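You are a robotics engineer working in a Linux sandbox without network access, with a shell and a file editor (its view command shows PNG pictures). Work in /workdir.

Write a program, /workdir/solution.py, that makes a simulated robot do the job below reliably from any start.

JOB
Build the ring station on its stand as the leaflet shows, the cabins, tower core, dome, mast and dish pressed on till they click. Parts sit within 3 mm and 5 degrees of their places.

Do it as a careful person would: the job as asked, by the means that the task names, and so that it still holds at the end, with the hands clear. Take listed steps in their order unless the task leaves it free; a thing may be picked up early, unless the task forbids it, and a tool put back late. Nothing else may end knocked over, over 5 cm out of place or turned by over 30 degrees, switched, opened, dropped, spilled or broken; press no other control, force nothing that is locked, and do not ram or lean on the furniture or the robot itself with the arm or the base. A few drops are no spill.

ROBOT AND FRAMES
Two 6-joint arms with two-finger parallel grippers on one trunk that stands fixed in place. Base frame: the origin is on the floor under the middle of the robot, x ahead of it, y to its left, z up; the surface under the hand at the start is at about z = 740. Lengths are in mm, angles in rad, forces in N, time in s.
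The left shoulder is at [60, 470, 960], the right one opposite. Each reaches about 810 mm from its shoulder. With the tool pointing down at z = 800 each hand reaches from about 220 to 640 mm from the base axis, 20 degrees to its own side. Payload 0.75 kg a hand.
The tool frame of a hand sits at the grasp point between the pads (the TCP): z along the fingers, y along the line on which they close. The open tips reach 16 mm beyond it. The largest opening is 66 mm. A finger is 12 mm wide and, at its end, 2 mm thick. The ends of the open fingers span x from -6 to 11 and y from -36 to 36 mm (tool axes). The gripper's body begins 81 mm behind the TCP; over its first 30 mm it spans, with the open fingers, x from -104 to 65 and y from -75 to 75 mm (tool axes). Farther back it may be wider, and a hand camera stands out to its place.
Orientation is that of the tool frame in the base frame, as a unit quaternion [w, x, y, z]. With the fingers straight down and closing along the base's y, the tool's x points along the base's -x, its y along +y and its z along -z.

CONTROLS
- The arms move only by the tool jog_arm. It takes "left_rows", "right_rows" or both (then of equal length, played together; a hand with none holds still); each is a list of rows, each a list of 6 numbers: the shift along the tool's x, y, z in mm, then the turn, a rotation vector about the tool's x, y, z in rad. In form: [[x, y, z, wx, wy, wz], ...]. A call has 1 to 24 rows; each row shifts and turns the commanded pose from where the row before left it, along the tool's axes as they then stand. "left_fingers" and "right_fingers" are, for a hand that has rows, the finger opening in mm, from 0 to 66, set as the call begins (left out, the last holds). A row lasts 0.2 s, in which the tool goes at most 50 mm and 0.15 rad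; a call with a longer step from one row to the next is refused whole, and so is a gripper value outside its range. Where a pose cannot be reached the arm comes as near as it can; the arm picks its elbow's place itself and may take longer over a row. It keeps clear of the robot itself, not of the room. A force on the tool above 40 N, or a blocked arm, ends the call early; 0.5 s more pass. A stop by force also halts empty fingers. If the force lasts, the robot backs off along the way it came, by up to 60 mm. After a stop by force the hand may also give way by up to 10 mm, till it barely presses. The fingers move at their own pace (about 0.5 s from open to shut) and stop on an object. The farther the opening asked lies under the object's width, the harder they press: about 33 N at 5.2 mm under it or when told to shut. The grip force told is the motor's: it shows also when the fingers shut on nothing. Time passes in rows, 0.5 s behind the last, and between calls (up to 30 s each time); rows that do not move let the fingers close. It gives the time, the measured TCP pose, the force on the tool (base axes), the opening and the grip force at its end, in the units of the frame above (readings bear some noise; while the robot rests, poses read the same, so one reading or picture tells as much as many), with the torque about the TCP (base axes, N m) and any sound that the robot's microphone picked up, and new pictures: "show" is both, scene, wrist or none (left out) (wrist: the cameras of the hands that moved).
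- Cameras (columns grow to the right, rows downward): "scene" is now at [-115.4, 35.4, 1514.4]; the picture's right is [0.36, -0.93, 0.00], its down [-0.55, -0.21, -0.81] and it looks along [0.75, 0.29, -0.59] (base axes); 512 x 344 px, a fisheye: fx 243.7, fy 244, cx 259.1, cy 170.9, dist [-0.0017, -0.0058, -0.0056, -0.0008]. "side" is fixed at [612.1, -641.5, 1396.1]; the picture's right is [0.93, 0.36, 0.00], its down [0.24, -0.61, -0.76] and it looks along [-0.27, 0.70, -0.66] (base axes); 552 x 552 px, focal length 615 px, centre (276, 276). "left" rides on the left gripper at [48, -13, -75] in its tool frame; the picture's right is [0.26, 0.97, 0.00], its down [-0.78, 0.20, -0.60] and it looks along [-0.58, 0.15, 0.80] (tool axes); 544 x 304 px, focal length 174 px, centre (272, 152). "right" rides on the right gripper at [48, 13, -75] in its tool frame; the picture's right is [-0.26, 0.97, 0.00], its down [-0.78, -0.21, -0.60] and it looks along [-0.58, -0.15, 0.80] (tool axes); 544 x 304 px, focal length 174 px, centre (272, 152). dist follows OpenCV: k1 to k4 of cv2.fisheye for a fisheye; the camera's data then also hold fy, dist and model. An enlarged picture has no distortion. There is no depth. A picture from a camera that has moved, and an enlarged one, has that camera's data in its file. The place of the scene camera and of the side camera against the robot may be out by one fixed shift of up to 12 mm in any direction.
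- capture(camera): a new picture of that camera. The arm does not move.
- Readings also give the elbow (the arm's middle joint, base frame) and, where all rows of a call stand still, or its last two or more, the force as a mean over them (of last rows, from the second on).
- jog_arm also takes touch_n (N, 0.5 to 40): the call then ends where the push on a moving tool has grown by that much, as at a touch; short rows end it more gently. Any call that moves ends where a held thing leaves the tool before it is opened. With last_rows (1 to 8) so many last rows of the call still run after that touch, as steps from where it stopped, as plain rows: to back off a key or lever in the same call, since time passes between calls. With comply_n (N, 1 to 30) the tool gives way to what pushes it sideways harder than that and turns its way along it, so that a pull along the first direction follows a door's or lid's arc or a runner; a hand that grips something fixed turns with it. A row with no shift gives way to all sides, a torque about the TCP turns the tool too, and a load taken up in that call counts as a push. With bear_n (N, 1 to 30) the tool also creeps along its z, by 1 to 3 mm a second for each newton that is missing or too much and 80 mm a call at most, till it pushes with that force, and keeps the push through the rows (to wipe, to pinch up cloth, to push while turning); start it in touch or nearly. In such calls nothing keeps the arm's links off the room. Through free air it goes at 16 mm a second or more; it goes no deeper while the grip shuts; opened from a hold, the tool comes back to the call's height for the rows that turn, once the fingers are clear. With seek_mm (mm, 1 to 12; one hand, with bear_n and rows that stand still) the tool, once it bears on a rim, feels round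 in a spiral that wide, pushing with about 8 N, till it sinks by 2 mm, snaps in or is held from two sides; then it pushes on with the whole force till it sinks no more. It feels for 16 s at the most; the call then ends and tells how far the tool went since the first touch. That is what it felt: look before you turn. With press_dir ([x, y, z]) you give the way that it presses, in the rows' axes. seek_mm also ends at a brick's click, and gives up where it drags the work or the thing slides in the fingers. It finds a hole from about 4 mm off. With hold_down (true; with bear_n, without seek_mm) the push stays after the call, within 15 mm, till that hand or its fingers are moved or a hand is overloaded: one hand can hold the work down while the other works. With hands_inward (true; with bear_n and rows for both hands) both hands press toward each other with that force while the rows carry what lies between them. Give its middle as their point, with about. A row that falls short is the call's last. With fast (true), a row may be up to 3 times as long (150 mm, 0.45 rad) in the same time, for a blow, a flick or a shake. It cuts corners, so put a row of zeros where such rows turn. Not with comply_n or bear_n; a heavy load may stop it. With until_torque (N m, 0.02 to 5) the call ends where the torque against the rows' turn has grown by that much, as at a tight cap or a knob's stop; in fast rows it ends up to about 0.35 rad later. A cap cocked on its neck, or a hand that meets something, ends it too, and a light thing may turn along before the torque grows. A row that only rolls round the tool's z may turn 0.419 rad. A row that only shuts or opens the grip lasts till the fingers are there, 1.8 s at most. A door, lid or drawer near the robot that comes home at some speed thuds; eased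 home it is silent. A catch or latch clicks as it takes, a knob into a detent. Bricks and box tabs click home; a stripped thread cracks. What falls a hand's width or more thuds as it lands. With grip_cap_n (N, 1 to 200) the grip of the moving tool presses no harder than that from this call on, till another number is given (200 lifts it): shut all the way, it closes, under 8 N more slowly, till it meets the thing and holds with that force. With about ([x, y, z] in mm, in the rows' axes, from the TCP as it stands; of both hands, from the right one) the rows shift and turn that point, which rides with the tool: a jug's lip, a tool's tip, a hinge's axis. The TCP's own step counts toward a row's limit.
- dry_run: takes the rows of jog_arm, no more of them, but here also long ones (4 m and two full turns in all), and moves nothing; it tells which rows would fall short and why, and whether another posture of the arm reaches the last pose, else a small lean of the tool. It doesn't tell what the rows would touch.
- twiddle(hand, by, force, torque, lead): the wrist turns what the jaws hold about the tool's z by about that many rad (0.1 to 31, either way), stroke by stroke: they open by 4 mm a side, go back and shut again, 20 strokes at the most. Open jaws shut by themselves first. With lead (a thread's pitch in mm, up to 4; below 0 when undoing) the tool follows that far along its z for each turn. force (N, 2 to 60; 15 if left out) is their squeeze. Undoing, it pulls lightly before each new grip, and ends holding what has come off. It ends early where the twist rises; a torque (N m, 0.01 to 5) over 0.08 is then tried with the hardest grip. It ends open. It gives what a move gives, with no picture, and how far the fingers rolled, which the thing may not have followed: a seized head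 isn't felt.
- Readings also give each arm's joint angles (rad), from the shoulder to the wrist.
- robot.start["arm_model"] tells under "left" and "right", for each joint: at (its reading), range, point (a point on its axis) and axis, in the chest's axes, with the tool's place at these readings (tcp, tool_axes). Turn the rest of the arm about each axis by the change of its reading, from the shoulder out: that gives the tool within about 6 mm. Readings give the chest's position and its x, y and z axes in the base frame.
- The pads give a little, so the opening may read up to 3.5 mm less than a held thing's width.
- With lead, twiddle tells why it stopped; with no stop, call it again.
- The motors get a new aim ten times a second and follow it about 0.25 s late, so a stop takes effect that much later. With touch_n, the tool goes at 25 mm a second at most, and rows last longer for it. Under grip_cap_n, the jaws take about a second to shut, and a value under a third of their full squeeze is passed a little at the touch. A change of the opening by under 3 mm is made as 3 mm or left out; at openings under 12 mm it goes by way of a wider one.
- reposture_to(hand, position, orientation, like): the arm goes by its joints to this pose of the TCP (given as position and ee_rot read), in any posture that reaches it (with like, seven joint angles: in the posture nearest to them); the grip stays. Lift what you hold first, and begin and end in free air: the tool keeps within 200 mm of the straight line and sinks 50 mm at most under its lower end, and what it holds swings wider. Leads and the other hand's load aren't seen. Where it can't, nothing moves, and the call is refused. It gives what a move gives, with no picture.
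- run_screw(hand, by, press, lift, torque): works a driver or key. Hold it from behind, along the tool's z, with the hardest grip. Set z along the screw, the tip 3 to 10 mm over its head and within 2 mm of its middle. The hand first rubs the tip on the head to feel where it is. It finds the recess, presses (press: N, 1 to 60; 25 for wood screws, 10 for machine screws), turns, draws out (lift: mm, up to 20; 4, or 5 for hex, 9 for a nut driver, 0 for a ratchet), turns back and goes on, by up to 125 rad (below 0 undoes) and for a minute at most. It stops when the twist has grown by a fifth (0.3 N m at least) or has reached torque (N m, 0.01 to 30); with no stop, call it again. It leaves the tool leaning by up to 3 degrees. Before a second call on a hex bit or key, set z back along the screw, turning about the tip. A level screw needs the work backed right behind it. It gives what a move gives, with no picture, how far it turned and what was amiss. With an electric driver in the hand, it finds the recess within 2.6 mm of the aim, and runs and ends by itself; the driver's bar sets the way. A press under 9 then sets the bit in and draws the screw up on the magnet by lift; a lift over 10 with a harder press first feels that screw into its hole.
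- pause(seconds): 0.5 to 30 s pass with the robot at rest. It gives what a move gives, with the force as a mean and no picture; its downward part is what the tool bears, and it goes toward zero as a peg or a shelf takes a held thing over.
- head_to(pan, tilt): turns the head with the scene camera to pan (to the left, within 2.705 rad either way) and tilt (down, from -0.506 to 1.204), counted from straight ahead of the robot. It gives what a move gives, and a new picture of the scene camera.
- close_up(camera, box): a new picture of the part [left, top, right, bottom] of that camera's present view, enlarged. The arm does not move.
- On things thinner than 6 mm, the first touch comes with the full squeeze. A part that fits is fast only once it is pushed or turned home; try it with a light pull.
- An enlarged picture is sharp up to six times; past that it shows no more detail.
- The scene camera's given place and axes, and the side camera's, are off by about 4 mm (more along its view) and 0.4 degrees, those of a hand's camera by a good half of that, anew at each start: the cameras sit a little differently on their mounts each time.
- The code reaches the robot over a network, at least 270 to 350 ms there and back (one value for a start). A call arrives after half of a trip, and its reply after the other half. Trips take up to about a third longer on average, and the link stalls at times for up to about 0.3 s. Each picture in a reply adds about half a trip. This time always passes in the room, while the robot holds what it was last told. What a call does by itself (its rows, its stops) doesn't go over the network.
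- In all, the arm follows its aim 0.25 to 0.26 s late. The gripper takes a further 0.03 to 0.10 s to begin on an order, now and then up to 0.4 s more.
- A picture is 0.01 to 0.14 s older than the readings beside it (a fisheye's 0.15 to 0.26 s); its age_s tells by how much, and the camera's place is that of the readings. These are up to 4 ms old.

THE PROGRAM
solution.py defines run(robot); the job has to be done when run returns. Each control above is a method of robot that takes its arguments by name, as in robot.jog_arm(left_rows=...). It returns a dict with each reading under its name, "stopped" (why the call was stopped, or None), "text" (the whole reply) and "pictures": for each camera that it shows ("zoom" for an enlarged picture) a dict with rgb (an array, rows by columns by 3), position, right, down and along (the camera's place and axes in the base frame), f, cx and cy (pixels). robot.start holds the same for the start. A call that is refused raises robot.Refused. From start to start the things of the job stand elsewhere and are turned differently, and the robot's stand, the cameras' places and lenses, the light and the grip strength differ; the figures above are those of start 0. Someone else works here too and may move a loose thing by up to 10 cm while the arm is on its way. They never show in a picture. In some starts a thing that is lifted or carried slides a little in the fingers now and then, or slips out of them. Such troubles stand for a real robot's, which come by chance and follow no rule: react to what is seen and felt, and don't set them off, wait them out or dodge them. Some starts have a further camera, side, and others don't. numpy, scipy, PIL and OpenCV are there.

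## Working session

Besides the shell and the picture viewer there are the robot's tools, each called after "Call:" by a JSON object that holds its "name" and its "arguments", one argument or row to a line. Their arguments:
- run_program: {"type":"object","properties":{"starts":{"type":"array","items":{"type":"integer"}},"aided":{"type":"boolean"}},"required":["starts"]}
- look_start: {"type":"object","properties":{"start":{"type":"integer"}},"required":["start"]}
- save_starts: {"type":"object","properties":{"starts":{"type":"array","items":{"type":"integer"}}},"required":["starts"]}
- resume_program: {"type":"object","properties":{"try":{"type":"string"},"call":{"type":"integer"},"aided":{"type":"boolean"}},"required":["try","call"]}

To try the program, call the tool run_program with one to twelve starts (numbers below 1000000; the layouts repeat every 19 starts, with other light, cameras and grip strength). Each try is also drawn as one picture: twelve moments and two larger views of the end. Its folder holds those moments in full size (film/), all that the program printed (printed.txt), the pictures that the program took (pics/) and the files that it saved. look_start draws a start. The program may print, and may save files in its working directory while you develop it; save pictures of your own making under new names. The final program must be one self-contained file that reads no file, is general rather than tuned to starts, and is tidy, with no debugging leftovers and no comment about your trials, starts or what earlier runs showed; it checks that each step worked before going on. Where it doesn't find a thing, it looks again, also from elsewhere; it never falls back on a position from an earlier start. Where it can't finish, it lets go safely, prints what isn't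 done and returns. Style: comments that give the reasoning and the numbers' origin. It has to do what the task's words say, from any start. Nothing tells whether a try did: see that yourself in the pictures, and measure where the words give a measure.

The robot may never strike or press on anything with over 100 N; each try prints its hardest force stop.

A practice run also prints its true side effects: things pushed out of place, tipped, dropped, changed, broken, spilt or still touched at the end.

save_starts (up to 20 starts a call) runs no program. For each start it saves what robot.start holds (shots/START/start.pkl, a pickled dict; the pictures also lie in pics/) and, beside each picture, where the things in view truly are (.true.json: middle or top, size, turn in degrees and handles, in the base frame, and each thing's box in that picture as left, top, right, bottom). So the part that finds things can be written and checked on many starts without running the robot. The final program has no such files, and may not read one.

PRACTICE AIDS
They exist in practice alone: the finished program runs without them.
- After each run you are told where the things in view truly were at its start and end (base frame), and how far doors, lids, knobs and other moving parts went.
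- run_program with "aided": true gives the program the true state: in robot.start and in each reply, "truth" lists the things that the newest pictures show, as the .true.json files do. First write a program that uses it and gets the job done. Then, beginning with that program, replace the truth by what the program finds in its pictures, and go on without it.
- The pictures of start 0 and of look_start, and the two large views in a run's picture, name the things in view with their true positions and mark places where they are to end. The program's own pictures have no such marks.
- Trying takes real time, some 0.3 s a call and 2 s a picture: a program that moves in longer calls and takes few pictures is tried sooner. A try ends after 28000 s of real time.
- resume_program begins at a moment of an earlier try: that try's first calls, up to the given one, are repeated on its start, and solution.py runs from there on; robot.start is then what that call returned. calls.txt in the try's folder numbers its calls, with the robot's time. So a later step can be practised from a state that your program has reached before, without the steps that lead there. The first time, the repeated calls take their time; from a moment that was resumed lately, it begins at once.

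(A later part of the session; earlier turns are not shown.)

```bash
cd /workdir; cat src/c_vis.py src/d_arm.py
```

```text
from b_models import *

# ---------------------------------------------------------------------------------------------
# Fitting a known solid to pictures by its edges
# ---------------------------------------------------------------------------------------------


class View:
    """An undistorted picture, its lens, and where its camera stood."""

    def __init__(self, data):
        self.rgb = data['rgb']
        self.h, self.w = self.rgb.shape[:2]
        self.f, self.c = float(data['f']), np.array([data['cx'], data['cy']], float) - .5
        R = Rotation.from_matrix(np.c_[data['right'], data['down'], data['along']]).as_matrix()
        self.camera = pose(R, data['position'])
        self.cover = np.zeros((0, 3, 3))       # triangles (camera frame) that may hide what is fitted
        self.kept = {}

    def variant(self, camera=None, cover=()):
        """The same picture, with its camera given in another frame or with more things in the way."""
        v = object.__new__(View)
        v.__dict__.update(self.__dict__)
        v.camera = self.camera if camera is None else camera
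        v.cover = np.concatenate([self.cover] + [carry(inv(v.camera) @ T, shape.tris) for shape, T in cover])
        return v

    def with_picture(self, rgb, f, c):
        v = self.variant()
        v.rgb, (v.h, v.w), v.f, v.c, v.kept = rgb, rgb.shape[:2], f, c, {}
        return v

    def shrunk(self, k):
        return self.with_picture(cv2.resize(self.rgb, None, fx=k, fy=k, interpolation=cv2.INTER_AREA), self.f * k, (self.c + .5) * k - .5)

    def around(self, point, radius):
        """The piece of the picture that shows everything within radius mm of a point."""
        r = radius * self.f / norm(point - self.camera[:3, 3]) + 12
        u = self.project(point)
        lo = np.clip(u - r, 0, (self.w - 24, self.h - 24)).astype(int)
        hi = np.maximum(u + r, lo + 24).astype(int)
        return self.with_picture(self.rgb[lo[1]:hi[1], lo[0]:hi[0]], self.f, self.c - lo)

    def pixel(self, C):
        return C[..., :2] / np.maximum(C[..., 2:], 1.) * self.f + self.c

    def project(self, P):
        return self.pixel(carry(inv(self.camera), P))

    def on_level(self, uv, z):
        """The points at height z that these pixels show."""
        uv = np.asarray(uv, float)
        ray = np.concatenate([(uv - self.c) / self.f, np.ones_like(uv[..., :1])], -1) @ self.camera[:3, :3].T
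        return self.camera[:3, 3] + ray * (z - self.camera[2, 3]) / ray[..., 2:]

    def mask(self, tris):
        """The pixels that these triangles (camera frame) cover."""
        mask = np.zeros((self.h, self.w), np.uint8)
        for corners in self.pixel(tris[tris[:, :, 2].min(1) > 1]):
            cv2.fillConvexPoly(mask, np.round(corners * 8).astype(np.int32), 1, shift=3)
        return mask

    def silhouette(self, shape, T):
        return self.mask(carry(inv(self.camera) @ T, shape.tris))

    def shows(self, points):
        """The share of these points that is in the picture and not covered."""
        C = carry(inv(self.camera), points)
        u = self.pixel(C)
        inside = (u > 0).all(1) & (u < (self.w, self.h)).all(1) & (C[:, 2] > 5)
        inside[inside] = self.rgb[u[inside, 1].astype(int), u[inside, 0].astype(int)].any(1)       # a mosaic's gaps are black
        return (~hidden(C[inside], self.cover)).sum() / len(C)

    def once(self, key, make):
        if key not in self.kept:
            self.kept[key] = make()

    def slopes(self, blur):
        def make():
            I = cv2.GaussianBlur(self.rgb.astype(np.float32), (0, 0), blur)
            level = cv2.blur(I, (int(20 * blur),) * 2) + 40      # contrast counts alike in light and shade
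            return [cv2.Sobel(I, cv2.CV_32F, a, 1 - a, scale=1 / 8) / level for a in (1, 0)]
        return self.once(('slopes', blur), make)

    def chroma(self):
        def make():
            L = np.log(cv2.GaussianBlur(self.rgb.astype(np.float32), (0, 0), 1) + 8)
            return L[..., 0] - L[..., 2], L[..., 1] - (L[..., 0] + L[..., 2]) / 2
        return self.once('chroma', make)

    def likeness(self, paint):
        """For each pixel, from 0 to 1, how well it has that colour."""
        def make():
            (a, b), (a0, b0, da, db) = self.chroma(), TINTS[paint]
            return 1 / (1 + (((a - a0) / da) ** 2 + ((b - b0) / db) ** 2) ** 2)
        return self.once(('likeness', paint), make)

    def edge_map(self, paint, way):
        """At a quarter of the size: how much there is an edge with that colour behind it.

        way counts the edge's outward normal in sixteenths of a turn; from 16 on, either side will do."""
        def plain():
            gx, gy = self.slopes(1.5)
            g = norm(gx * c + gy * s, axis=2) - 1.5 * norm(gy * c - gx * s, axis=2)
            return np.maximum(g, 0) / (np.maximum(g, 0) + .02)

        def make():
            g = self.once(('plain', way % 8), plain)
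            if paint:
                like = self.likeness(paint)
                g = g * (.25 + .75 * np.max([np.roll(like, (round(d * s), round(d * c)), (0, 1))
                                             for d in ((3,) if way < 16 else (3, -3))], 0))
            g = cv2.dilate(g.astype(np.float32), np.ones((6, 6)))
            return cv2.resize(g, (self.w // 4, self.h // 4), interpolation=cv2.INTER_AREA)
        c, s = np.float32([np.cos(way * PI / 8), np.sin(way * PI / 8)])
        return self.once(('map', paint, way), make)


def hidden(P, tris):
    """Which of the points (camera frame) lie behind one of the triangles."""
    out = np.zeros(len(P), bool)
    N = np.cross(tris[:, 1] - tris[:, 0], tris[:, 2] - tris[:, 0])
    D = (N * tris[:, 0]).sum(1)
    keep = (D < -1e-9) & (tris[:, :, 2].min(1) > 1)
    tris, N, D = tris[keep], N[keep], D[keep]
    uv = (P[:, :2] / P[:, 2:]).astype(np.float32)
    tv = (tris[:, :, :2] / tris[:, :, 2:]).astype(np.float32)
    lo, hi = tv.min(1), tv.max(1)
    i, j = np.nonzero((uv[:, :1] >= lo[:, 0]) & (uv[:, :1] <= hi[:, 0]) &
                      (uv[:, 1:] >= lo[:, 1]) & (uv[:, 1:] <= hi[:, 1]))
    a = tv[j] - uv[i, None]
    b = np.roll(a, -1, 1)
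    inside = (a[..., 0] * b[..., 1] - a[..., 1] * b[..., 0] <= 0).all(1)
    i, j = i[inside], j[inside]
    out[i[((N[j] * P[i]).sum(1) - D[j]) / norm(N[j], axis=1) < -.1]] = True
    return out


class Contour:
    """Points along the edges that a view should show of a shape at T."""

    def __init__(self, shape, T, view, most=500):
        self.view, self.T = view, inv(view.camera) @ T
        R = self.T[:3, :3]
        E = carry(self.T, shape.ends)
        front = (shape.normals @ R.T * E.mean(1)[:, None]).sum(2) < 0
        outline = front[:, 0] != front[:, 1]
        uv = view.pixel(E)
        use = np.nonzero((outline | shape.sharp & front.any(1)) & (E[:, :, 2].min(1) > 5) &
                         (uv.max(1) > 0).all(1) & (uv.min(1) < (view.w, view.h)).all(1))[0]
        run = np.r_[0, np.cumsum(np.minimum(norm(uv[use, 1] - uv[use, 0], axis=1), 2000))]
        s = np.arange(1, run[-1], max(2.5, run[-1] / most))
        k = np.searchsorted(run, s, 'right') - 1
        e, t = use[k], (s - run[k]) / (run[k + 1] - run[k])
        D = shape.ends[e, 1] - shape.ends[e, 0]
        P = shape.ends[e, 0] + t[:, None] * D
        C = carry(self.T, P)
        u = view.pixel(C)
        ok = (u > 3).all(1) & (u < (view.w - 4, view.h - 4)).all(1)
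        ok[ok] = ~hidden(C[ok], np.r_[carry(self.T, shape.tris), view.cover])
        self.share = ok.mean() if len(ok) else 0.
        e, D, self.P, self.C, self.u = e[ok], D[ok], P[ok], C[ok], u[ok]
        self.edge, self.part = e, t[ok]
        self.outline, self.paint = outline[e], shape.paint[e]
        d = unit(view.pixel(self.C + .01 * unit(D) @ R.T) - self.u)
        n = np.c_[-d[:, 1], d[:, 0]]
        outward = view.pixel(self.C + .01 * shape.normals[e].sum(1) @ R.T) - self.u
        self.n = n * np.where((outward * n).sum(1, keepdims=True) < 0, -1, 1)

    def pull(self):
        """How the points move along their normals (pixels) with a nudge of the shape."""
        z = self.C[:, 2:]
        g = np.c_[self.n, -(self.n * self.C[:, :2]).sum(1, keepdims=True) / z] * self.view.f / z @ self.T[:3, :3]
        return np.c_[g, np.cross(self.P, g)]

    def steps(self, reach, blur):
        """The colour steps that lie on the normals: the offsets searched, and each step's place and strength."""
        step = blur / 2
        t = np.arange(-np.ceil(reach / step) - 1, np.ceil(reach / step) + 2) * step
        line = self.u[:, None] + t[:, None] * self.n[:, None]
        along = np.c_[self.n[:, 1], -self.n[:, 0]][:, None]
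        X, Y = (sum(sample(g, line + s * blur * along) for s in (-1.5, 0, 1.5)) / 3 for g in self.view.slopes(blur))
        nx, ny = self.n.T[:, :, None, None]
        g, skew = norm(X * nx + Y * ny, axis=2), norm(X * ny - Y * nx, axis=2)
        a, b, c = g[:, :-2], g[:, 1:-1], g[:, 2:]
        peak = (b > a) & (b >= c)
        place = t[1:-1] + step * .5 * (a - c) / np.minimum(a - 2 * b + c, -1e-9) * peak
        strength = np.maximum(b - 2 * skew[:, 1:-1], 0) * blur * peak
        strength = strength / (strength + .02) * (strength > .005)
        # Glare can take a part's colour away, so the wrong colour inside only weakens an outline.
        for paint in set(self.paint) - {0}:
            i = (self.paint == paint) & self.outline
            if i.any():
                inside = line[i, 1:-1] - (1 + 1.5 * blur) * self.n[i, None]
                strength[i] *= .4 + .6 * sample(self.view.likeness(paint), inside)
        return t[1:-1], place, strength


def sample(image, uv):
    return cv2.remap(image, uv.astype(np.float32), None, cv2.INTER_LINEAR)


def sweep(shape, T, view, reach):
    """Slides the shape's picture by up to reach pixels; gives the best match's score and pose."""
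    c = Contour(shape, T, view, 300)
    if len(c.u) < 10:
        return 0., T
    r = int(reach / 4) + 1
    ways = np.round(np.arctan2(c.n[:, 1], c.n[:, 0]) / (PI / 8)).astype(int) % 16
    ways = np.where(c.outline, ways, 16 + ways % 8)
    maps = {key: np.pad(view.edge_map(*key), r + 1) for key in set(zip(c.paint, ways))}
    S = np.zeros((2 * r + 1, 2 * r + 1), np.float32)
    for (x, y), paint, way in zip((c.u // 4).astype(int) + 1, c.paint, ways):
        S += maps[paint, way][y:y + 2 * r + 1, x:x + 2 * r + 1]
    y, x = np.unravel_index(S.argmax(), S.shape)
    middle = c.C.mean(0)
    move = np.array([x - r, y - r, 0]) * 4 / view.f * middle[2]
    return S.max() / (len(c.u) + 10), shift(*view.camera[:3, :3] @ move) @ T


class Fit:
    """The pose of a shape that best explains some views, beginning at start and drawn toward prior.

    T is the pose and cov its covariance; match is the share of the expected edges that were found,
    and rim that share for the outline alone."""

    # Search length (pixels), blur, number of starts, and the widths within which edges count.
    ROUNDS = [(20, 2., 24, (7, 5, 3.5, 2.5)), (12, 1.4, 24, (3.5, 2.5, 1.7)), (7, 1., 16, (2, 1.4, 1)), (4, 1., 1, (1, .8))]

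    def __init__(self, shape, views, prior, cov, start=None, first=0):
        self.T, self.cov = prior if start is None else start, cov
        self.match = self.rim = self.count = self.score = 0
        dice = np.random.default_rng(0)
        for reach, blur, starts, widths in self.ROUNDS[first:]:
            seen = [c for c in (Contour(shape, self.T, v) for v in views) if len(c.u) >= 8]
            if not seen:
                self.match = self.rim = 0
                return
            J = np.concatenate([c.pull() for c in seen])
            found = [c.steps(reach, blur) for c in seen]
            t, place, strength = found[0][0], *(np.concatenate([f[k] for f in found]) for k in (1, 2))
            # Neighbouring points err alike, so a view counts as 40 points, each good to
            # 0.3 pixel in the picture and 0.12 mm in the model.
            worth = np.concatenate([np.full(len(c.u), min(1, 40 / len(c.u))) for c in seen])
            noise = .3 ** 2 + np.concatenate([.12 * c.view.f / c.C[:, 2] for c in seen]) ** 2
            JJ = (J[:, :, None] * J[:, None]).reshape(-1, 36)
            W, home, rows = inv(cov), apart(self.T, prior), np.arange(len(J))
            X = dice.multivariate_normal(np.zeros(6), inv(W + JJ.mean(0).reshape(6, 6) * 40 / reach ** 2), starts)
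            X[0] = 0
            for w in widths:
                bell = np.exp(-.5 * (np.subtract.outer(t, t) / w) ** 2)
                L = strength ** 2 @ bell
                target = (strength ** 2 * place) @ bell / (L + 1e-12)
                for _ in range(5):
                    k = np.clip(np.round((X @ J.T - t[0]) / (t[1] - t[0])).astype(int), 0, len(t) - 1)
                    like = L[rows, k]
                    weight = like / (like + .05) * worth / (noise + w * w / 9)
                    H = (weight @ JJ).reshape(-1, 6, 6) + W
                    X = np.linalg.solve(H, ((weight * target[rows, k]) @ J + W @ home)[..., None])[..., 0]
            score = 4 * np.log1p(like / .05) @ worth - .5 * np.einsum('ki,ij,kj->k', X - home, W, X - home)
            best = score.argmax()
            self.T, self.cov, self.score = nudge(self.T, X[best]), inv(H[best]), score[best]
            near = np.abs(place - (J @ X[best])[:, None]) < .7 + np.sqrt(noise)[:, None]
            hit, outline = np.minimum((strength * near).max(1) * 2.5, 1), np.concatenate([c.outline for c in seen])
            self.match, self.rim, self.count = hit.mean(), hit[outline].sum() / (outline.sum() + 1), len(J)


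def locate(shape, view, T, cov, mm, turns=(0,)):
    """The best fit within about mm of T, trying it turned about the vertical by each of turns."""
    middle = carry(T, shape.ends.mean((0, 1)))
    reach = min(mm * view.f / norm(middle - view.camera[:3, 3]), 300)
    tries = [sweep(shape, shift(*middle) @ about_z(a) @ shift(*-middle) @ T, view, reach) for a in turns]
    fits = []
    for _, found in sorted(tries, key=lambda t: -t[0])[:3]:
        # The sweep keeps the distance; sliding along the line of sight restores the height instead.
        there = carry(found @ inv(T), middle)
        found = shift(*np.clip(view.on_level(view.project(there), middle[2]) - there, -mm, mm)) @ found
        fits.append(Fit(shape, [view], found, cov))
    return max(fits, key=lambda f: f.score)


def mosaic(views, f):
    """One large view, of focal length f, from enlarged pictures that one camera took without moving."""
    corners = np.array([(np.array(p) - v.c) / v.f * f for v in views for p in ((0, 0), (v.w - 1, v.h - 1))])
    c = -corners.min(0)
    size = tuple((corners.max(0) + c).astype(int))
    total, weight = 0, 1e-6
    for v in views:
        k = f / v.f
        A = np.c_[np.eye(2) * k, c - k * v.c]
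        # Each picture has its own exposure; a wide blend keeps the seams from looking like edges.
        rim = np.minimum.outer(*(np.minimum(np.arange(n), np.arange(n)[::-1]) for n in (v.h, v.w))).astype(np.float32)
< truncated lines 294-296 >
...ize, flags=cv2.INTER_CUBIC), weight + w
    return views[0].with_picture((total / weight).astype(np.uint8), f, c)
from c_vis import *

# ---------------------------------------------------------------------------------------------
# The arms
# ---------------------------------------------------------------------------------------------

# Link lengths and joint ranges as robot.start["arm_model"] gives them. The upper arm is cranked.
UPPER, CRANK, FORE, HAND = np.hypot(300, 60), np.arctan2(60, 300), 300., 199.7
LOW = np.array([-3.05, -1.81, .2, -3.05, .1, -3.05])       # the wrist's pitch stays off its dead point at 0
HIGH = np.array([3.05, 1.22, 3.1, 3.05, 2.19, 3.05])
STRETCH = 594.      # farthest from the shoulder that the wrist is sent; the arm is straight at 606
DOWN = pose(np.diag([-1., 1., -1.]))
TIP = np.array([3.65, 0., 15.6])       # the middle of the fingers' ends in the tool's frame
# The plate that carries both arms ends at this x and z. Balls (tool frame, radius) that cover the hand keep off it.
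PLATE = (210., 900.)
HULL = np.array([(0, 45, -96, 48), (0, -45, -96, 48), (-80, 0, -110, 42), (50, 0, -86, 36), (0, 0, -160, 55), (0, 0, -210, 55)], float)
# Each joint's stiffness (N m / rad), from the force that is read when the command lies beyond a hard stop,
# and the scatter (rad) with which it lands when it is sent somewhere.
STIFFNESS = np.array([70., 270., 250., 90., 125., 12.])
LANDING = np.array([.8, 1.2, 1.5, 1.4, 1.7, 2.]) * 1e-3
JOINT_SETS = [[j for j in range(6) if k >> j & 1] for k in range(1, 64)]


def spin(a, i, j):
    """Rotation matrices for an array of angles, turning axis i toward axis j."""
    R = np.tile(EYE, np.shape(a) + (1, 1))
    R[..., i, i] = R[..., j, j] = np.cos(a)
    R[..., j, i] = np.sin(a)
    R[..., i, j] = -np.sin(a)
    return R


def say(*words, **more):    #DEBUG
    pass    #DEBUG


class Trouble(Exception):
    """A step didn't go as planned; the caller looks again and tries anew."""


class Arm:
    """One arm with its hand and camera.

    The motors' readings are off by a fixed angle in each joint, which calibration finds. Poses
    here are true ones; q and aim are the joint angles as read and as last commanded."""

    def __init__(self, robot, name):
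        self.robot, self.name = robot, name
        self.side = 1 if name == 'right' else -1
        self.shoulder = np.array([60., -470. * self.side, 960.])
        self.offset, self.reach, self.extra_lag = np.zeros(6), np.zeros(3), np.zeros((2, 6))
        self.clicks = self.pops = 0
        self.note(robot.start)
        self.aim = self.q
        self.lens = View(robot.start['pictures'][name])
        self.eye_read = inv(self.forward(self.q)) @ self.lens.camera
        self.eye = self.eye_read
        self.parked, self.calibrated, self.held = False, False, None

    def forward(self, q):
        s = self.side
        A = spin(s * q[0], 0, 1)
        F = A @ spin(q[1] + q[2], 2, 0)
        R = F @ spin(s * q[3], 0, 1) @ spin(q[4], 2, 0) @ spin(s * q[5], 0, 1)
        return pose(R, self.shoulder + UPPER * (A @ spin(q[1] + CRANK, 2, 0))[:, 2] + FORE * F[:, 2] + HAND * R[:, 2])

    def inverse(self, T):
        """The joint angles, elbow up, for a pose or an array of poses; stretched out where too far."""
        s = self.side
        w = T[..., :3, 3] - HAND * T[..., :3, 2] - self.shoulder
        d = norm(w, axis=-1)
        yaw = np.arctan2(w[..., 1], w[..., 0])
        bend = np.arccos(np.clip((d * d - UPPER ** 2 - FORE ** 2) / (2 * UPPER * FORE), -1, 1))
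        lean = np.arccos(w[..., 2] / d) - np.arctan2(FORE * np.sin(bend), UPPER + FORE * np.cos(bend))
        M = spin(-lean - bend, 2, 0) @ spin(-yaw, 0, 1) @ T[..., :3, :3]
        return np.stack([s * yaw, lean - CRANK, bend + CRANK, s * np.arctan2(M[..., 1, 2], M[..., 0, 2]),
                         np.arccos(np.clip(M[..., 2, 2], -1, 1)), s * np.arctan2(M[..., 2, 1], -M[..., 2, 0])], -1)

    def tool(self, q=None):
        return self.forward((self.q if q is None else q) + self.offset) @ shift(*self.reach)

    def joints_for(self, T):
        return self.inverse(T @ shift(*-self.reach)) - self.offset

    def plate_gap(self, T, q):
        """The room between the robot's own plate and the hand or the forearm."""
        def gap(x, z, radius):
            return np.hypot(np.maximum(x - PLATE[0], 0), np.maximum(z - PLATE[1], 0)) - radius
        x, z = (T[..., k, :3] @ HULL[:, :3].T + T[..., k, 3:] for k in (0, 2))
        pitch, back = q[..., 1:2] + q[..., 2:3], np.array([70., 140.])
        forearm = gap(x[..., -1:] - back * np.sin(pitch) * np.cos(q[..., :1]), z[..., -1:] - back * np.cos(pitch), 40)
        return np.minimum(gap(x, z, HULL[:, 3]).min(-1), forearm.min(-1))

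    def strain(self, T):
        """How awkward poses are for this arm: 0 when easy, infinite when out of reach."""
        q = self.joints_for(T)
        bend = q[..., 2] - CRANK - .015
        d = np.sqrt(UPPER ** 2 + FORE ** 2 + 2 * UPPER * FORE * np.cos(np.maximum(bend, 0)))
        room = (np.minimum(q - LOW, HIGH - q) * (1, 1.8, 1, 1, 1, 1)).min(-1)       # the shoulder needs the least spare
        room = np.minimum(room, self.plate_gap(T, q) / 120)
        cost = (np.maximum(d - 555, 0) / 25) ** 2 + (np.maximum(.35 - room, 0) / .15) ** 2 + .3 * q[..., 3] ** 2
        return np.where((d < STRETCH) & (room > .08) & (np.abs(q[..., 3]) < 2), cost, np.inf)

    def within_reach(self, T):
        """T, or where that would overstretch the arm, T leaning toward the shoulder and at last drawn there."""
        for _ in range(15):
            w = T[:3, 3] - HAND * T[:3, 2] - self.shoulder
            if norm(w) < STRETCH:
                return T
            T = pose(turn(.02 * np.cross(T[:3, 2], unit(w))) @ T[:3, :3], T[:3, 3])
        w = T[:3, 3] - HAND * T[:3, 2] - self.shoulder
        return shift(*-unit(w) * max(0, norm(w) - STRETCH)) @ T

    def jacobian(self, point):
        """How a point of the tool moves and how the tool turns (base axes) with each joint."""
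        T = self.tool()
        return np.array([np.r_[carry(U, point) - carry(T, point), turn_of(U @ inv(T))]
                         for U in (self.tool(self.q + d) for d in np.eye(6) * 1e-4)]).T * 1e4

    def miss(self, T, point):
        """What the point (tool frame) and the tool's orientation lack of T, in base axes."""
        now = self.tool()
        return np.r_[carry(T, point) - carry(now, point), turn_of(T @ inv(now))]

    def note(self, reply):
        """Takes in a reply's readings. The joints are told to 1 mrad; the position sharpens them."""
        q = np.array(reply[self.name + '_joint angles'])[[0, 1, 3, 4, 5, 6]]
        p = self.forward(q)[:3, 3]
        J = np.array([self.forward(q + d)[:3, 3] - p for d in np.eye(6) * 1e-4]).T * 1e4
        self.q = q + J.T @ np.linalg.solve(J @ J.T + 1e4 * EYE, reply[self.name + '_position'] - p)
        self.opening = reply[self.name + '_opening']
        self.force = np.array(reply[self.name + '_wrist_force'])
        self.reply = reply
        self.listen(reply)

    def listen(self, reply):
        for line in reply['text'].split('\n'):
            if line.startswith('heard'):
                self.clicks += line.count('snap') + line.count('click')
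                self.pops += line.count('pop')

    def check(self):
        if self.reply['stopped']:
            self.aim = self.q       # a stop sets the command to the measured pose
            raise Trouble(self.reply['stopped'])

    def jog(self, rows, opening=None):
        args = {self.name + '_rows': [[float(x) for x in row] for row in rows]}
        if opening is not None:
            args[self.name + '_fingers'] = float(np.clip(opening, 0, 66))
        self.note(self.robot.jog_arm(show='none', **args))
        self.check()

    def command(self, aim):
        """An absolute move. Unlike a jog it leaves no drift in the command, so the fine work is done by it."""
        T = self.forward(aim)
        x, y, z, w = Rotation.from_matrix(T[:3, :3]).as_quat().tolist()
        try:
            self.note(self.robot.reposture_to(hand=self.name, position=T[:3, 3].tolist(), orientation=[w, x, y, z],
                                              like=np.insert(aim, 2, 0).tolist()))
        except self.robot.Refused as refusal:
            raise Trouble(f'a move was refused ({refusal})')
        self.aim = aim
        self.check()

    def grip(self, opening):
        self.jog([[0] * 6] * 2, opening)

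    def lag(self, q):
        """Friction and weight leave each joint off its command: by the first row when it last moved
        down its scale, by the second when up. Measured in free air; the shoulder's grows with reach."""
        r = UPPER * np.sin(q[1] + CRANK) + FORE * np.sin(q[1] + q[2])
        return np.array([[2.6, .074 * r, 11, 1.7, 5.5, 2.5], [-2.6, .027 * (r - 285), 1, -1.7, -.5, -3]]) * 1e-3 + self.extra_lag

    def lead(self, q, aim, goal):
        """The command that takes the joints from q, held by aim, to goal.

        A joint that is to stay is commanded well inside its friction, where the scatter can't move it."""
        most, least = self.lag(goal)
        inside = np.minimum(2 * LANDING, (most - least) / 2)
        stay = np.clip(aim, q - most + inside, q - least - inside)
        return np.where(np.abs(goal - q) > 2e-5, goal - np.where(goal > q, least, most), stay)

    def follow(self, stops, pace=40., opening=None):
        """Runs through the joint angles in stops at pace mm a row, easing in and out."""
        aims, q = [self.aim], self.q
        for stop in stops:
            aims += [self.lead(q, aims[-1], q + (stop - q) * .1)]
            aims += [self.lead(q + (stop - q) * .1, aims[-1], stop)]
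            q = stop
        fine = np.concatenate([np.linspace(a, b, 10, endpoint=False) for a, b in zip(aims, aims[1:])] + [aims[-1:]])
        poses = [self.forward(q) for q in fine]
        steps = np.array([apart(A, B) for A, B in zip(poses, poses[1:])])
        run = np.r_[0, np.cumsum(np.maximum(norm(steps[:, :3], axis=1) / pace, norm(steps[:, 3:], axis=1) / .13))]
        n = int(run[-1] + 1)
        shares = np.minimum(np.minimum(np.arange(1, n + 3), np.arange(n + 2, 0, -1)), 2.5) if n > 3 else np.ones(n)
        at = np.r_[0, np.cumsum(shares)] / shares.sum() * run[-1]
        path = np.array([np.interp(at, run, column) for column in fine.T]).T
        rows = [apart(self.forward(a), self.forward(b)) for a, b in zip(path, path[1:])]
        for first in range(0, len(rows), 24):
            self.jog(rows[first:first + 24], opening)
        self.aim = path[-1]
        if norm(self.tool()[:3, 3] - self.tool(stops[-1])[:3, 3]) > 30:
            self.aim = self.q
            raise Trouble(f'the {self.name} arm fell short')

    def line(self, T, pace=15., opening=None):
        """A straight move."""
        A = self.tool()
        d = apart(A, T)
        n = int(norm(d[:3]) / 15) + 1
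        self.follow([self.joints_for(nudge(A, d * (k + 1) / n)) for k in range(n)], pace, opening)

    def rise(self, mm, pace=15.):
        self.line(self.within_reach(shift(0, 0, mm) @ self.tool()), pace)

    def step(self, T, point, within, free=True):
        """One correction toward T by the readings; within scales the six parts of the miss.

        Every joint that moves lands a little off, so it uses the set of joints that promises the least
        remaining error. In free air, where they land also improves the model of their lag."""
        e, J = self.miss(T, point) / within, self.jacobian(point) / np.array(within)[:, None]
        least, move = e @ e, None
        for chosen in JOINT_SETS:
            dq = np.zeros(6)
            dq[chosen] = np.linalg.solve(J[:, chosen].T @ J[:, chosen] + np.eye(len(chosen)) * 300, J[:, chosen].T @ e)
            left = ((J @ dq - e) ** 2).sum() + ((J * LANDING * (dq != 0)) ** 2).sum() / 2
            if left < least:
                least, move = left, dq
        if move is None:
            return False
        before = self.q
        self.command(self.lead(self.q, self.aim, self.q + move))
        for j in np.nonzero((self.q - before) * np.sign(move) > LANDING / 2)[0] if free else ():
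            way = int(move[j] > 0)
            self.extra_lag[way, j] += .25 * np.clip((self.q - self.aim - self.lag(self.q)[way])[j], -.006, .006)
        return True

    def settle(self, T, point, within, tries=4):
        for _ in range(tries):
            if norm(self.miss(T, point) / within) < 1 or not self.step(T, point, within):
                return

    def bear(self, T, point, force):
        """Presses that point of the tool, held up at T, on what is under it with a force (N, base axes).

        A command that merely lay deeper would also shove sideways, by about 0.7 of the push, since the joints
        give unequally. So each joint is commanded on by just its own torque over its stiffness."""
        q, J = self.joints_for(T), self.jacobian(point)
        lag, sinking = self.lag(q), np.linalg.solve(J, (0, 0, -1, 0, 0, 0))
        trail = lag.mean(0) + np.clip(sinking / 5e-4, -1, 1) * (lag[1] - lag[0]) / 2
        self.command(q - trail + J[:3].T @ force / 1000 / STIFFNESS)

    def picture(self, box):
        """That part of the hand camera's view, enlarged."""
        reply = self.robot.close_up(camera=self.name, box=[float(x) for x in box])
        self.listen(reply)
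        view = View(reply['pictures']['zoom'])
        view.q = self.inverse(view.camera @ inv(self.eye_read))
        view.tool = self.tool(view.q)
        return view.variant(view.tool @ self.eye, [(fingers(self.opening), view.tool)])

    def look(self, points, border=1.25):
        """An enlarged picture that takes in these points."""
        size = np.array([self.lens.w, self.lens.h], float)
        uv = np.clip(self.lens.pixel(carry(inv(self.tool() @ self.eye), points)), 0, size)
        half = size / 2 * np.clip((np.ptp(uv, axis=0) * border / size).max(), 1 / 6, 1)
        middle = np.clip((uv.min(0) + uv.max(0)) / 2, half, size - half)
        return self.picture(np.r_[middle - half, middle + half])

    def find_eye(self):
        """The camera sits some mm off its nominal place, which calibration has taken for a shift of the whole hand.
        The open fingertips in its picture tell the two apart; if they aren't clear there, it all goes to the camera."""
        tips = [TIP + (0, y, z) for y in (-42, 42) for z in (0, -20)]
        view, T = self.look(carry(self.tool(), tips), 1.4).variant(self.eye), shift(*UP - self.reach)
        view.cover = view.cover[:0]
        fit = Fit(fingers(self.opening), [view], T, doubt(T, 1.2, .02))
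        if fit.match > .6 and not differ(T, fit.T, 3.5, 1):
            T = fit.T
        say('eye', 'match %.2f' % fit.match, UP - self.reach, fit.T[:3, 3] - UP + self.reach, show=(view, [(fingers(self.opening), fit.T)]))    #DEBUG
        self.eye, self.reach = inv(T) @ self.eye, self.reach + T[:3, 3]
```

```bash
cd /workdir; cat src/e_scene.py
```

```text
from d_arm import *
from scipy.spatial import cKDTree

# ---------------------------------------------------------------------------------------------
# What is on the table, as the head camera finds it
# ---------------------------------------------------------------------------------------------

TABLE = 740.
TRAY_FLOOR = 5.
NEAR_TILES = [(x, y) for x in (350, 640) for y in (270, -60, -390)]
ALL_TILES = NEAR_TILES + [(x, y) for x in (350, 640) for y in (590, -710)] + [(870, 400), (870, -450)]


class Kind:
    """What all parts of one kind share. A part's frame has its origin under it and z up as built.

    rests are the ways it can lie, the usual one first. symmetry counts the turns about z after which
    it looks the same. pinches are the places to hold it by: (middle, closing line, width, how far the
    fingertips reach past the middle, cost). entry is how far above its place it meets its pegs or its
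    hole, and top the height at which fingertips can press on it, with their opening."""

    def __init__(self, name, paint, count, rests, symmetry, pinches=(), entry=0, top=None, clicks=False):
        self.name, self.paint, self.count, self.symmetry, self.pinches = name, paint, count, symmetry, pinches
        self.entry, self.top, self.clicks = entry, top, clicks
        self.shape, self.sketch = SHAPES[name], SKETCHES[name]
        self.skin = self.shape.skin(2 if count else 10 if name == 'leaflet' else 3)
        self.tree = cKDTree(self.skin)
        self.middle, self.half = (self.skin.min(0) + self.skin.max(0)) / 2, np.ptp(self.skin, axis=0) / 2
        self.radius = norm(self.skin - self.middle, axis=1).max()
        self.spins = np.array([about_z(2 * PI * k / symmetry) for k in range(symmetry)])
        self.rests = []
        for R in rests:
            T = R @ shift(*-self.middle)
            self.rests.append(shift(0, 0, -carry(T, self.skin)[:, 2].min()) @ T)
        self.free_rests = self.rests[name == 'panel':]       # a panel stands only in a holder

    def tumbles(self):
        """Poses with the part's middle at the origin and turned in all ways, some 20 degrees apart."""
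        n = 240 if self.symmetry == ROUND else 110       # its axis runs through a spiral that covers the sphere evenly
        spins = np.arange(0, 2 * PI / self.symmetry - .01, rad(20))
        return [about_z(2.4 * k) @ about_y(np.arccos(1 - 2 * k / (n - 1))) @ about_z(a) @ shift(*-self.middle) for k in range(n) for a in spins]

    def lying(self, T):
        """Which rest the pose T is nearest to, and all poses that look like T and lie in that way."""
        poses, ups = T @ self.spins, np.array([R[2, :3] for R in self.rests])
        if self.symmetry == ROUND:       # a round part's x axis is put where the rests have it
            poses = T @ about_z(np.arctan2(-T[2, 1], -T[2, 0])) @ self.spins
        alike = poses[:, 2, :3] @ ups.T
        k = alike.max(0).argmax()
        return k, poses if abs(ups[k][2]) > .99 else poses[[alike[:, k].argmax()]]


FLAT, OVER = pose(), about_x(PI)
ROUND = 24      # a round part counts as having this many equal headings
ACROSS, ALONG, THROUGH = (0, 1, 0), (1, 0, 0), (0, 0, 1)
KINDS = {k.name: k for k in [
    Kind('stand', GREY, 0, [FLAT], 2),
    Kind('ring_tray', SLATE, 0, [FLAT], 1),
    Kind('tower_tray', SLATE, 0, [FLAT], 1),
    Kind('leaflet', 0, 0, [FLAT], 1),
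    Kind('cabin', ORANGE, 4, [FLAT, about_x(PI / 2), OVER, about_y(PI / 2)], 2,
         [((0, 0, 10), ACROSS, 19.7, 6, 0), ((0, 0, 10), ALONG, 41.5, 6, .5), ((14, 0, 10), ACROSS, 19.7, 4, 6), ((-14, 0, 10), ACROSS, 19.7, 4, 6)]
         + [((x, 0, 9.5), THROUGH, 19, 4, 6) for x in (0, 14, -14)], 9, (18.5, 0), True),
    Kind('segment', WHITE, 4, [FLAT, OVER], 1,
         [((80.6 * np.cos(a) - 80, 80.6 * np.sin(a), 4.75), (np.cos(a), np.sin(a), 0), 17, 3.5, 4 * a * a)
          for a in rad([0, 10, -10, 20, -20, 29, -29])] + [((.6, 0, 4.75), THROUGH, 9.5, 5, 6)], 19, (9.5, 0)),
    Kind('deck', BLUE, 1, [FLAT, OVER], ROUND, [((0, 0, 5), ACROSS, 50, 3.5, 0), ((15, 0, 5), THROUGH, 10, 4, 6)], 19, (10, 22)),
    Kind('dish', YELLOW, 1, [FLAT, OVER, about_y(rad(52))], ROUND, [((0, 0, 16), ACROSS, 36, 5, 0)], 7, (13, 8), True),
    Kind('mast', RED, 1, [about_y(rad(96))], ROUND,
         [((0, 0, z), ACROSS, 9.6, 3.5, cost) for z, cost in ((22, 0), (27, .5), (18, 1))], 9, (42, 0), True),
    Kind('dome', WHITE, 1, [FLAT, about_y(rad(100)), OVER], ROUND, [((0, 0, 6), ACROSS, 34, 4.5, 0)], 9, (23, 5), True),
    Kind('panel', NAVY, 2, [FLAT, about_x(PI / 2)], 2,
         [((0, 0, 68), ACROSS, 3, 6, 0), ((10, 0, 71), ACROSS, 3, 4, 2), ((-10, 0, 71), ACROSS, 3, 4, 2),
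          ((0, 0, 71), ALONG, 32, 4, .7), ((0, 0, 60), ALONG, 32, 5, .7), ((0, 0, 45), ALONG, 32, 5, 1)], 12, (76, 16)),
    Kind('core', GREY, 1, [about_y(PI / 2), FLAT], ROUND,
         [((0, 0, 24), ACROSS, 28, 7, 0), ((0, 0, 38), ACROSS, 28, 5, 1), ((0, 0, 54), ACROSS, 9.9, 4, 3)], 14, (63, 0), True)]}

# The leaflet's steps: each kind with its places in the stand's frame.
STEPS = [('segment', [about_z(PI / 4 + k * PI / 2) @ shift(80, 0, 48) for k in range(4)]),
         ('cabin', [about_z(k * PI / 2) @ shift(80, 0, 58) @ about_z(PI / 2) for k in range(4)]),
         ('core', [shift(0, 0, 48)]),
         ('deck', [shift(0, 0, 92)]),
         ('dome', [shift(0, 0, 102)]),
         ('mast', [shift(0, 0, 116.5)]),
         ('dish', [shift(0, 0, 151.5)]),
         ('panel', [shift(48, 0, 48), shift(-48, 0, 48)])]


class Thing:
    def __init__(self, kind, T, merit=1.):
        self.kind, self.T, self.merit = kind, T, merit
        self.failed = []        # the hands and grasps that didn't hold it
        self.relays = self.looks = 0        # how often it has been set down, and looked at in vain
        self.place = None       # its pose in the stand's frame, once it is on it
        self.fallen = False     # whether it lies anyhow on other things or under the ring, where one view can't place it
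        self.clicked, self.home, self.high, self.pushes = False, False, 0., 0

    def failures(self, arm, grasp):
        """The added cost of trying again what has failed before."""
        return sum(1 + 3 * (a is arm and norm(apart(g.G, grasp.G) * (1, 1, 1, 20, 20, 20)) < 8) for a, g in self.failed)

    @property
    def centre(self):
        return carry(self.T, self.kind.middle)

    def points(self):
        return carry(self.T, self.kind.skin)

    def overlaps(self, other):
        if norm(self.centre - other.centre) > self.kind.radius + other.kind.radius:
            return False
        return (other.kind.tree.query(carry(inv(other.T), self.points()))[0] < 3).mean() > .12


class Scene:
    """The stand, the trays, the leaflet, the loose parts and the parts built so far."""

    def __init__(self, robot):
        self.robot = robot
        self.stand, self.trays, self.leaflet = None, [], None
        self.loose, self.built = [], []
        self.phantoms = []                     # parts that a closer look didn't bear out
        self.station = SHAPES['stand']
        self.head = None
        self.slip = np.zeros(3)                # the head camera's true place less its stated one

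    def station_without(self, thing):
        return SHAPES['stand'] + join(t.kind.shape.at(t.place) for t in self.built if t is not thing)

    def put_on(self, thing, place):
        thing.place, thing.T = place, self.stand.T @ place
        thing.fallen, thing.clicked, thing.home, thing.pushes = False, False, False, 0
        self.built.append(thing)
        self.station = self.station_without(None)

    def forget(self, thing):
        """The thing is no longer where it was, on the table or on the stand."""
        (self.loose if thing.place is None else self.built).remove(thing)
        thing.place, self.station = None, self.station_without(None)

    def open_places(self, kind):
        return [p for p in dict(STEPS)[kind.name] if not any(t.kind is kind and np.array_equal(t.place, p) for t in self.built)]

    def due(self):
        """The kind of part that the leaflet wants next, or None."""
        return next((KINDS[name] for name, _ in STEPS if self.open_places(KINDS[name])), None)

    def floor(self, P):
        """The height of the table or tray under these points."""
        P = np.asarray(P)
        z = np.full(P.shape[:-1], TABLE)
        for tray in self.trays:
            inside = (np.abs(carry(inv(tray.T), P)[..., :2]) < tray.kind.half[:2]).all(-1)
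            z = np.where(inside, TABLE + TRAY_FLOOR, z)
        return z

    def inland(self, point):
        """How far a point lies inside the area that trays and stand span. That is surely table; its edges aren't known."""
        corners = [carry(t.T, np.array(rectangle(-1, 1, -1, 1, 0)) * t.kind.half) for t in self.trays]
        hull = cv2.convexHull(np.concatenate(corners + [carry(self.stand.T, circle(90, 0))])[:, :2].astype(np.float32))
        return cv2.pointPolygonTest(hull, (float(point[0]), float(point[1])), True)

    def holders(self):
        """The poses of panels that stand in the tower tray's two holders."""
        return [t.T @ shift(97, y, TRAY_FLOOR + 1) @ about_z(PI / 2) for t in self.trays if t.kind.name == 'tower_tray' for y in (-45, 45)]

    def holder_of(self, kind, T):
        near = [H for H in self.holders() if kind.name == 'panel' and norm(carry(H, kind.middle) - carry(T, kind.middle)) < 20]
        return near[0] if near else None

    def resting(self, kind, T):
        """T set flat on the table or tray, in the way of lying that it is nearest to."""
        holder = self.holder_of(kind, T)
        if holder is not None:
            return holder
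        rest, (T, *_) = kind.lying(T)
        up, middle = T[:3, :3] @ kind.rests[rest][2, :3], carry(T, kind.middle)
        R = turn(unit(np.cross(up, UP)) * angle(up, UP)) @ T[:3, :3]
        return pose(R, (*middle[:2], self.floor(middle) + carry(kind.rests[rest], kind.middle)[2])) @ shift(*-kind.middle)

    def photograph(self, spots):
        """A sharp view from the head, pieced together from enlargements round these spots on the table."""
        if self.head is None:
            self.head = View(self.robot.head_to(pan=-.05, tilt=.9)['pictures']['scene'])
        tiles = []
        for x, y in spots:
            C = carry(inv(self.head.camera), (x, y, TABLE))
            off = np.hypot(*C[:2])
            u, v = self.head.c + self.head.f * np.arctan2(off, C[2]) * C[:2] / off      # the fisheye's projection
            tiles.append(View(self.robot.close_up(camera='scene', box=[u - 52, v - 52, u + 52, v + 52])['pictures']['zoom']))
        view = mosaic(tiles, 1000.)      # about a pixel to the millimetre, which the search is made for
        return view.variant(shift(*self.slip) @ view.camera)

    def correct_slip(self, d):
        """The head camera has turned out to stand d from where it was taken to, and so has all that it saw."""
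        self.slip = self.slip + d
        for thing in [self.stand, self.leaflet] + self.trays + self.loose:
            if thing:
                thing.T = shift(*d) @ thing.T

    def drop_on_floor(self, view, T, kind, height):
        """T slid along the line of sight until the part's middle is at that height."""
        centre = carry(T, kind.middle)
        return shift(*view.on_level(view.project(centre), height) - centre) @ T

    def find_large(self, view, kind, shape, spots, headings, reach):
        """The stand, a tray or the leaflet: the best match near any of the spots."""
        tries = []
        for spot in spots:
            piece = view.around(carry(shift(*spot), kind.middle), kind.radius + reach)
            tries += [(*sweep(shape, shift(*spot) @ about_z(a), piece, reach), piece) for a in headings]
        fits = []
        for _, T, piece in sorted(tries, key=lambda t: -t[0])[:4]:
            T = self.drop_on_floor(view, T, kind, TABLE + kind.middle[2])
            fits.append(Fit(shape, [piece], T, doubt(T, (15, 15, 6 if self.stand is None else 1), (.3, .3, 4))))
        return max(fits, key=lambda f: f.score)

    def find_stand(self, view):
        """Its black foot is the darkest large patch on the table."""
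        dark = -cv2.blur(np.log(view.rgb[::4, ::4].max(2).astype(np.float32) + 10), (22, 18))
        P = view.on_level(np.stack(np.meshgrid(np.arange(dark.shape[1]), np.arange(dark.shape[0])), -1) * 4, TABLE)
        dark -= cv2.blur(dark, (50, 50)) + 9 * ((P[..., 0] < 300) | (P[..., 0] > 720) | (np.abs(P[..., 1] + 60) > 400))
        spots = []
        for _ in range(3):
            spots.append(P.reshape(-1, 3)[dark.argmax()])
            dark[norm(P - spots[-1], axis=-1) < 80] = -99
        fit = self.find_large(view, KINDS['stand'], self.station, spots, np.arange(0, 2 * PI if self.built else PI, rad(6)), 45)
        if fit.match < .5:
            raise Trouble('the stand is not to be seen')
        return fit.T

    def first_survey(self):
        view = self.photograph(NEAR_TILES)
        T = self.find_stand(view)
        # The stand's size in the picture tells how far the camera is off along its line of sight.
        along = unit(T[:3, 3] - view.camera[:3, 3])
        self.slip = along * (TABLE - T[2, 3]) / along[2]
        view = view.variant(shift(*self.slip) @ view.camera)
        self.stand = Thing(KINDS['stand'], level(shift(*self.slip) @ T))
        y = T[1, 3]
        for name, spots in (('ring_tray', [(450, y + 250)]), ('tower_tray', [(450, y - 240)]), ('leaflet', [(660, y - 120), (660, y + 30)])):
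            fit = self.find_large(view, KINDS[name], SKETCHES[name], [(*s, TABLE) for s in spots], rad(np.arange(-16, 17, 2.5)), 140)
            if fit.match > .4:
                thing = Thing(KINDS[name], level(fit.T))
                if name == 'leaflet':
                    self.leaflet = thing
                else:
                    self.trays.append(thing)
        self.find_parts(view)

    def judge(self, view, kind, T, cov):
        """Fits a part near T. Its merit, up to 1, tells how well its edges and its colour are borne out."""
        piece = view.around(carry(T, kind.middle), kind.radius + 15)
        fit = Fit(kind.sketch, [piece], T, cov, first=1)
        mask = cv2.erode(piece.silhouette(kind.sketch, fit.T), np.ones((2, 2))) > 0
        filled = piece.likeness(kind.paint)[mask].mean() if mask.any() else 0
        return Thing(kind, fit.T, (fit.match + fit.rim) / 2 * min(1, .25 + 1.5 * filled) * fit.count / (fit.count + 3))

    def heat(self, view, kind, solids, outlines):
        """How many edges of the kind's colour lie round each pixel, outside the solids and the leaflet and off the known outlines."""
        free = view.rgb.any(2) * (1 - view.mask(view.cover[view.cover[:, :, 2].max(1) < 150]))       # less the hand's own fingers
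        for shape, T in solids + ([(SHAPES['leaflet'], self.leaflet.T @ shift(0, 0, 6))] if self.leaflet else []):
            free[view.silhouette(shape, T) > 0] = 0
        for shape, T in outlines:
            for u in Contour(shape, T, view, 5000).u:
                cv2.circle(free, (round(u[0]), round(u[1])), 3, 0, -1)
        edges = view.once('edges', lambda: norm(np.dstack(view.slopes(1.)), axis=2))
        heat = edges ** 2 / (edges ** 2 + .04 ** 2) * view.likeness(kind.paint) * cv2.erode(free, np.ones((7, 7)))
        return cv2.GaussianBlur(heat.astype(np.float32), (0, 0), 8)

    def seeds(self, view, kind, count, within):
        """The pixels most likely to show a part of that kind on the table."""
        heat = self.heat(view, kind, self.solids(), [(t.kind.shape, t.T) for t in self.trays])[::4, ::4].copy()
        P = view.on_level(np.stack(np.meshgrid(np.arange(heat.shape[1]), np.arange(heat.shape[0])), -1) * 4, TABLE)
        heat[(P[..., 0] < 240) | (np.hypot(P[..., 0] - 60, np.abs(P[..., 1]) - 470) > 780) | (np.abs(P[..., 1]) > 750)] = 0
        out = []
        while len(out) < count and heat.max() > .015:
            v, u = np.unravel_index(heat.argmax(), heat.shape)
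            out += [(4 * u, 4 * v)] * (self.inland(P[v, u]) > -within)
            cv2.circle(heat, (int(u), int(v)), int(3 + kind.radius / 7), 0, -1)
        return out

    def candidates(self, view, kind, seed, rests):
        """The best fits of a part that lies, in one of these ways, at about that pixel."""
        tries, reach = [], 12 + kind.radius * .6
        for rest in rests:
            height = carry(rest, kind.middle)[2]
            spot = view.on_level(seed, TABLE + TRAY_FLOOR + height) - height * UP
            piece = view.around(spot + height * UP, kind.radius + reach)
            same = kind.symmetry if abs(rest[2, 2]) > .99 else 1
            for a in np.arange(0, 2 * PI / same - .01, rad(10 if kind.radius > 40 else 15)):
                tries.append((*sweep(kind.sketch, shift(*spot) @ about_z(a) @ rest, piece, reach), height))
        out = []
        for score, T, height in sorted(tries, key=lambda t: -t[0])[:4 * len(rests) + 8 * (kind.count == 1)]:
            T = self.drop_on_floor(view, T, kind, self.floor(carry(T, kind.middle)) + height)
            out.append(self.judge(view, kind, T, doubt(T, (8, 8, 2), (5, 5, 12))))
        return out

    def find_parts(self, view, within=170):
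        """Confirms the trays and the loose parts in a view, then searches up to within mm outside them for the other parts."""
        for tray in self.trays:
            if view.shows(tray.points()[::50] + 12 * UP) > .7:
                self.refit_tray(view, tray)
        view = view.variant(cover=self.furniture())
        for thing in self.loose[:]:
            if not thing.fallen and view.shows(thing.points()[::10] + 3 * UP) > .7:
                new = self.judge(view, thing.kind, thing.T, doubt(thing.T, (5, 5, 1), (2, 2, 5)))
                if new.merit < .3 or norm(new.centre - thing.centre) > 14:
                    self.forget(thing)
                elif new.merit > .45:
                    thing.T, thing.merit = self.resting(thing.kind, new.T), max(thing.merit, new.merit)
        # Clear matches in the usual way of lying are taken first, so that they can't be mistaken for others.
        for most_rests, least_merit in ((1, .5), (4, .4)):
            for kind in (k for k in KINDS.values() if self.wanted(k)):
                if kind.name == 'panel' and most_rests == 1:
                    found, least = [self.judge(view, kind, H, doubt(H, (3, 3, .5), 1)) for H in self.holders()], .35
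                else:
                    seeds, least = self.seeds(view, kind, 2 + 3 * self.wanted(kind), within), least_merit
                    found = [t for seed in seeds for t in self.candidates(view, kind, seed, kind.free_rests[:most_rests])]
                for thing in sorted(found, key=lambda t: -t.merit):
                    if thing.merit > least and self.wanted(kind) and self.credible(thing):
                        thing.T = self.resting(kind, thing.T)
                        self.loose.append(thing)
                        if self.missing(kind) < 0:      # one too many: the least likely was a mistake
                            self.forget(min(self.doubtful(kind) + [thing], key=lambda t: t.merit))

    def find_fallen(self, views, kind, point):
        """Searches round a point, which the views show from several sides, for a part that lies there in any way."""
        known = self.solids() + [(t.kind.shape, t.T) for t in self.trays]
        views = [v.variant(cover=known) for v in views]
        grid = np.mgrid[-112:113:4, -112:113:4, 4:120:4].reshape(3, 57, -1).transpose(1, 2, 0) + (*point[:2], TABLE)
        heats = [sample(self.heat(v, kind, [], known), v.project(grid)) for v in views]
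        heat, found = np.mean(np.sqrt(heats), 0), []
        for _ in range(3):
            k = np.unravel_index(heat.argmax(), heat.shape)
            pieces = [views[n].around(grid[k], 2 * kind.radius + 15) for n in np.argsort([-h[k] for h in heats])]
            heat[norm(grid - grid[k], axis=2) < 12 + kind.radius / 2] = 0
            # Sliding the part's picture in one view after another settles its place; the worse turns drop out on the way.
            tries = [(0, shift(*grid[k]) @ R) for R in kind.tumbles()]
            for piece, keep in zip(pieces[:3] + pieces[:1], (150, 60, 30, 10)):
                swept = [(score, *sweep(kind.sketch, T, piece, 12 + kind.radius * .7)) for score, T in tries]
                tries = sorted([(a + b, T) for a, b, T in swept], key=lambda t: -t[0])[:keep]
            for _, T in tries:
                for _ in range(2):
                    T = Fit(kind.sketch, pieces, T, doubt_from(T, T @ shift(*kind.middle), 5, 10)).T
                # The views disagree by a millimetre or two, so each judges for itself.
                merits = sorted(self.judge(v, kind, T, doubt(T, 1, .5)).merit for v in views)
                found.append(Thing(kind, T, np.mean(merits[-3:])))
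                found[-1].fallen = differ(T, self.resting(kind, T), 5, 7) or self.at_ring(found[-1])
            best = max((t for t in found if t.points()[:, 2].min() > TABLE - 5 and self.credible(t)), key=lambda t: t.merit, default=None)
            if best and best.merit > .6:
                break
        if best and best.merit > .45:
            self.loose.append(best)

    def credible(self, thing):
        mistaken = any(t.kind is thing.kind and t.fallen == thing.fallen and norm(t.centre - thing.centre) < 12 for t in self.phantoms)
        printed = self.leaflet and self.leaflet.kind.tree.query(carry(inv(self.leaflet.T), thing.centre))[0] < 12
        return not mistaken and not printed and not any(map(thing.overlaps, self.loose + self.built))

    def refit_tray(self, view, tray):
        fit = Fit(tray.kind.shape, [view], tray.T, doubt(tray.T, (4, 4, .7), (.2, .2, 1.5)))
        if fit.match > .5 and fit.count > 150:
            tray.T = level(fit.T)
        return fit

    def refresh(self, view):
        """Brings the trays and the parts that a close view shows into line with it, so that the gaps between them are right."""
        for tray in self.trays:
            self.refit_tray(view.variant(cover=self.solids()), tray)
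        for thing in self.loose:
            if not thing.fallen and view.shows(thing.points()[::10]) > .5:
                T = self.resting(thing.kind, thing.T)
                fit = Fit(thing.kind.shape, [view.variant(cover=self.beside(thing))], T, doubt(T, (4, 4, 1), (1, 1, 6)))
                if fit.match > .6 and fit.count > 30:
                    thing.T = self.resting(thing.kind, fit.T)

    def beside(self, thing):
        """All that may hide some of the thing."""
        near = [t for t in self.loose + self.trays if t is not thing and norm(t.centre - thing.centre) < t.kind.radius + 110]
        return [(self.station_without(thing) if thing.place is not None else self.station, self.stand.T)] + [(t.kind.shape, t.T) for t in near]

    def at_ring(self, thing):
        return norm((thing.centre - self.stand.centre)[:2]) < 100

    def way_out(self, thing):
        """The level shift that draws a part out from under the ring, so that it can be lifted without catching on it."""
        points, out = thing.points()[::5], (thing.centre - self.stand.centre) * (1, 1, 0)
        roof = np.concatenate([t.points() for t in [self.stand] + self.built])
        roof = roof[roof[:, 2] > points[:, 2].max()]
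        if thing.place is not None or not len(roof) or norm(out) > 170:
            return np.zeros(3)
        roof, out = cKDTree(roof[:, :2]), unit(out)
        return out * next((mm for mm in range(0, 120, 4) if roof.query((points + mm * out)[:, :2])[0].min() > 4), 0)

    def stand_seen(self):
        """The stand's pose as the head camera has it now."""
        view = self.photograph([self.stand.T[:2, 3] + (25, 0)])
        fit = Fit(self.station, [view], self.stand.T, doubt(self.stand.T, (4, 4, .5), (.2, .2, 2)))
        return level(fit.T if fit.match > .55 else self.find_stand(self.photograph(NEAR_TILES)))

    def survey(self, tiles=NEAR_TILES, within=170):
        view = self.photograph(tiles)
        fit = Fit(self.station, [view.around(self.stand.centre, 170)], self.stand.T, doubt(self.stand.T, (4, 4, .5), (.2, .2, 2)))
        if fit.match < .55 or norm(fit.T[:2, 3] - self.stand.T[:2, 3]) > 5:
            self.move_stand(self.find_stand(view))
        self.find_parts(view, within)

    def move_stand(self, T):
        """The stand looks the same after half a turn; of the two, the pose nearer the last one is kept."""
        self.stand.T = level(T @ about_z(PI * (T[:3, 0] @ self.stand.T[:3, 0] < 0)))
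        for thing in self.built:
            thing.T = self.stand.T @ thing.place

    def missing(self, kind):
        return kind.count - sum(t.kind is kind for t in self.loose + self.built)

    def doubtful(self, kind):
        return [t for t in self.loose if t.kind is kind and t.merit < .6 and self.holder_of(kind, t.T) is None]

    def wanted(self, kind):
        return self.missing(kind) + len(self.doubtful(kind))

    def lacks(self):
        return any(self.missing(kind) for kind in KINDS.values())

    def furniture(self):
        return [(self.station, self.stand.T)] + [(t.kind.shape, t.T) for t in self.trays]

    def solids(self):
        return [(self.station, self.stand.T)] + [(t.kind.shape, t.T) for t in self.loose]


def level(T):
    """T set flat on the table."""
    return shift(T[0, 3], T[1, 3], TABLE) @ about_z(np.arctan2(T[1, 0], T[0, 0]))
```

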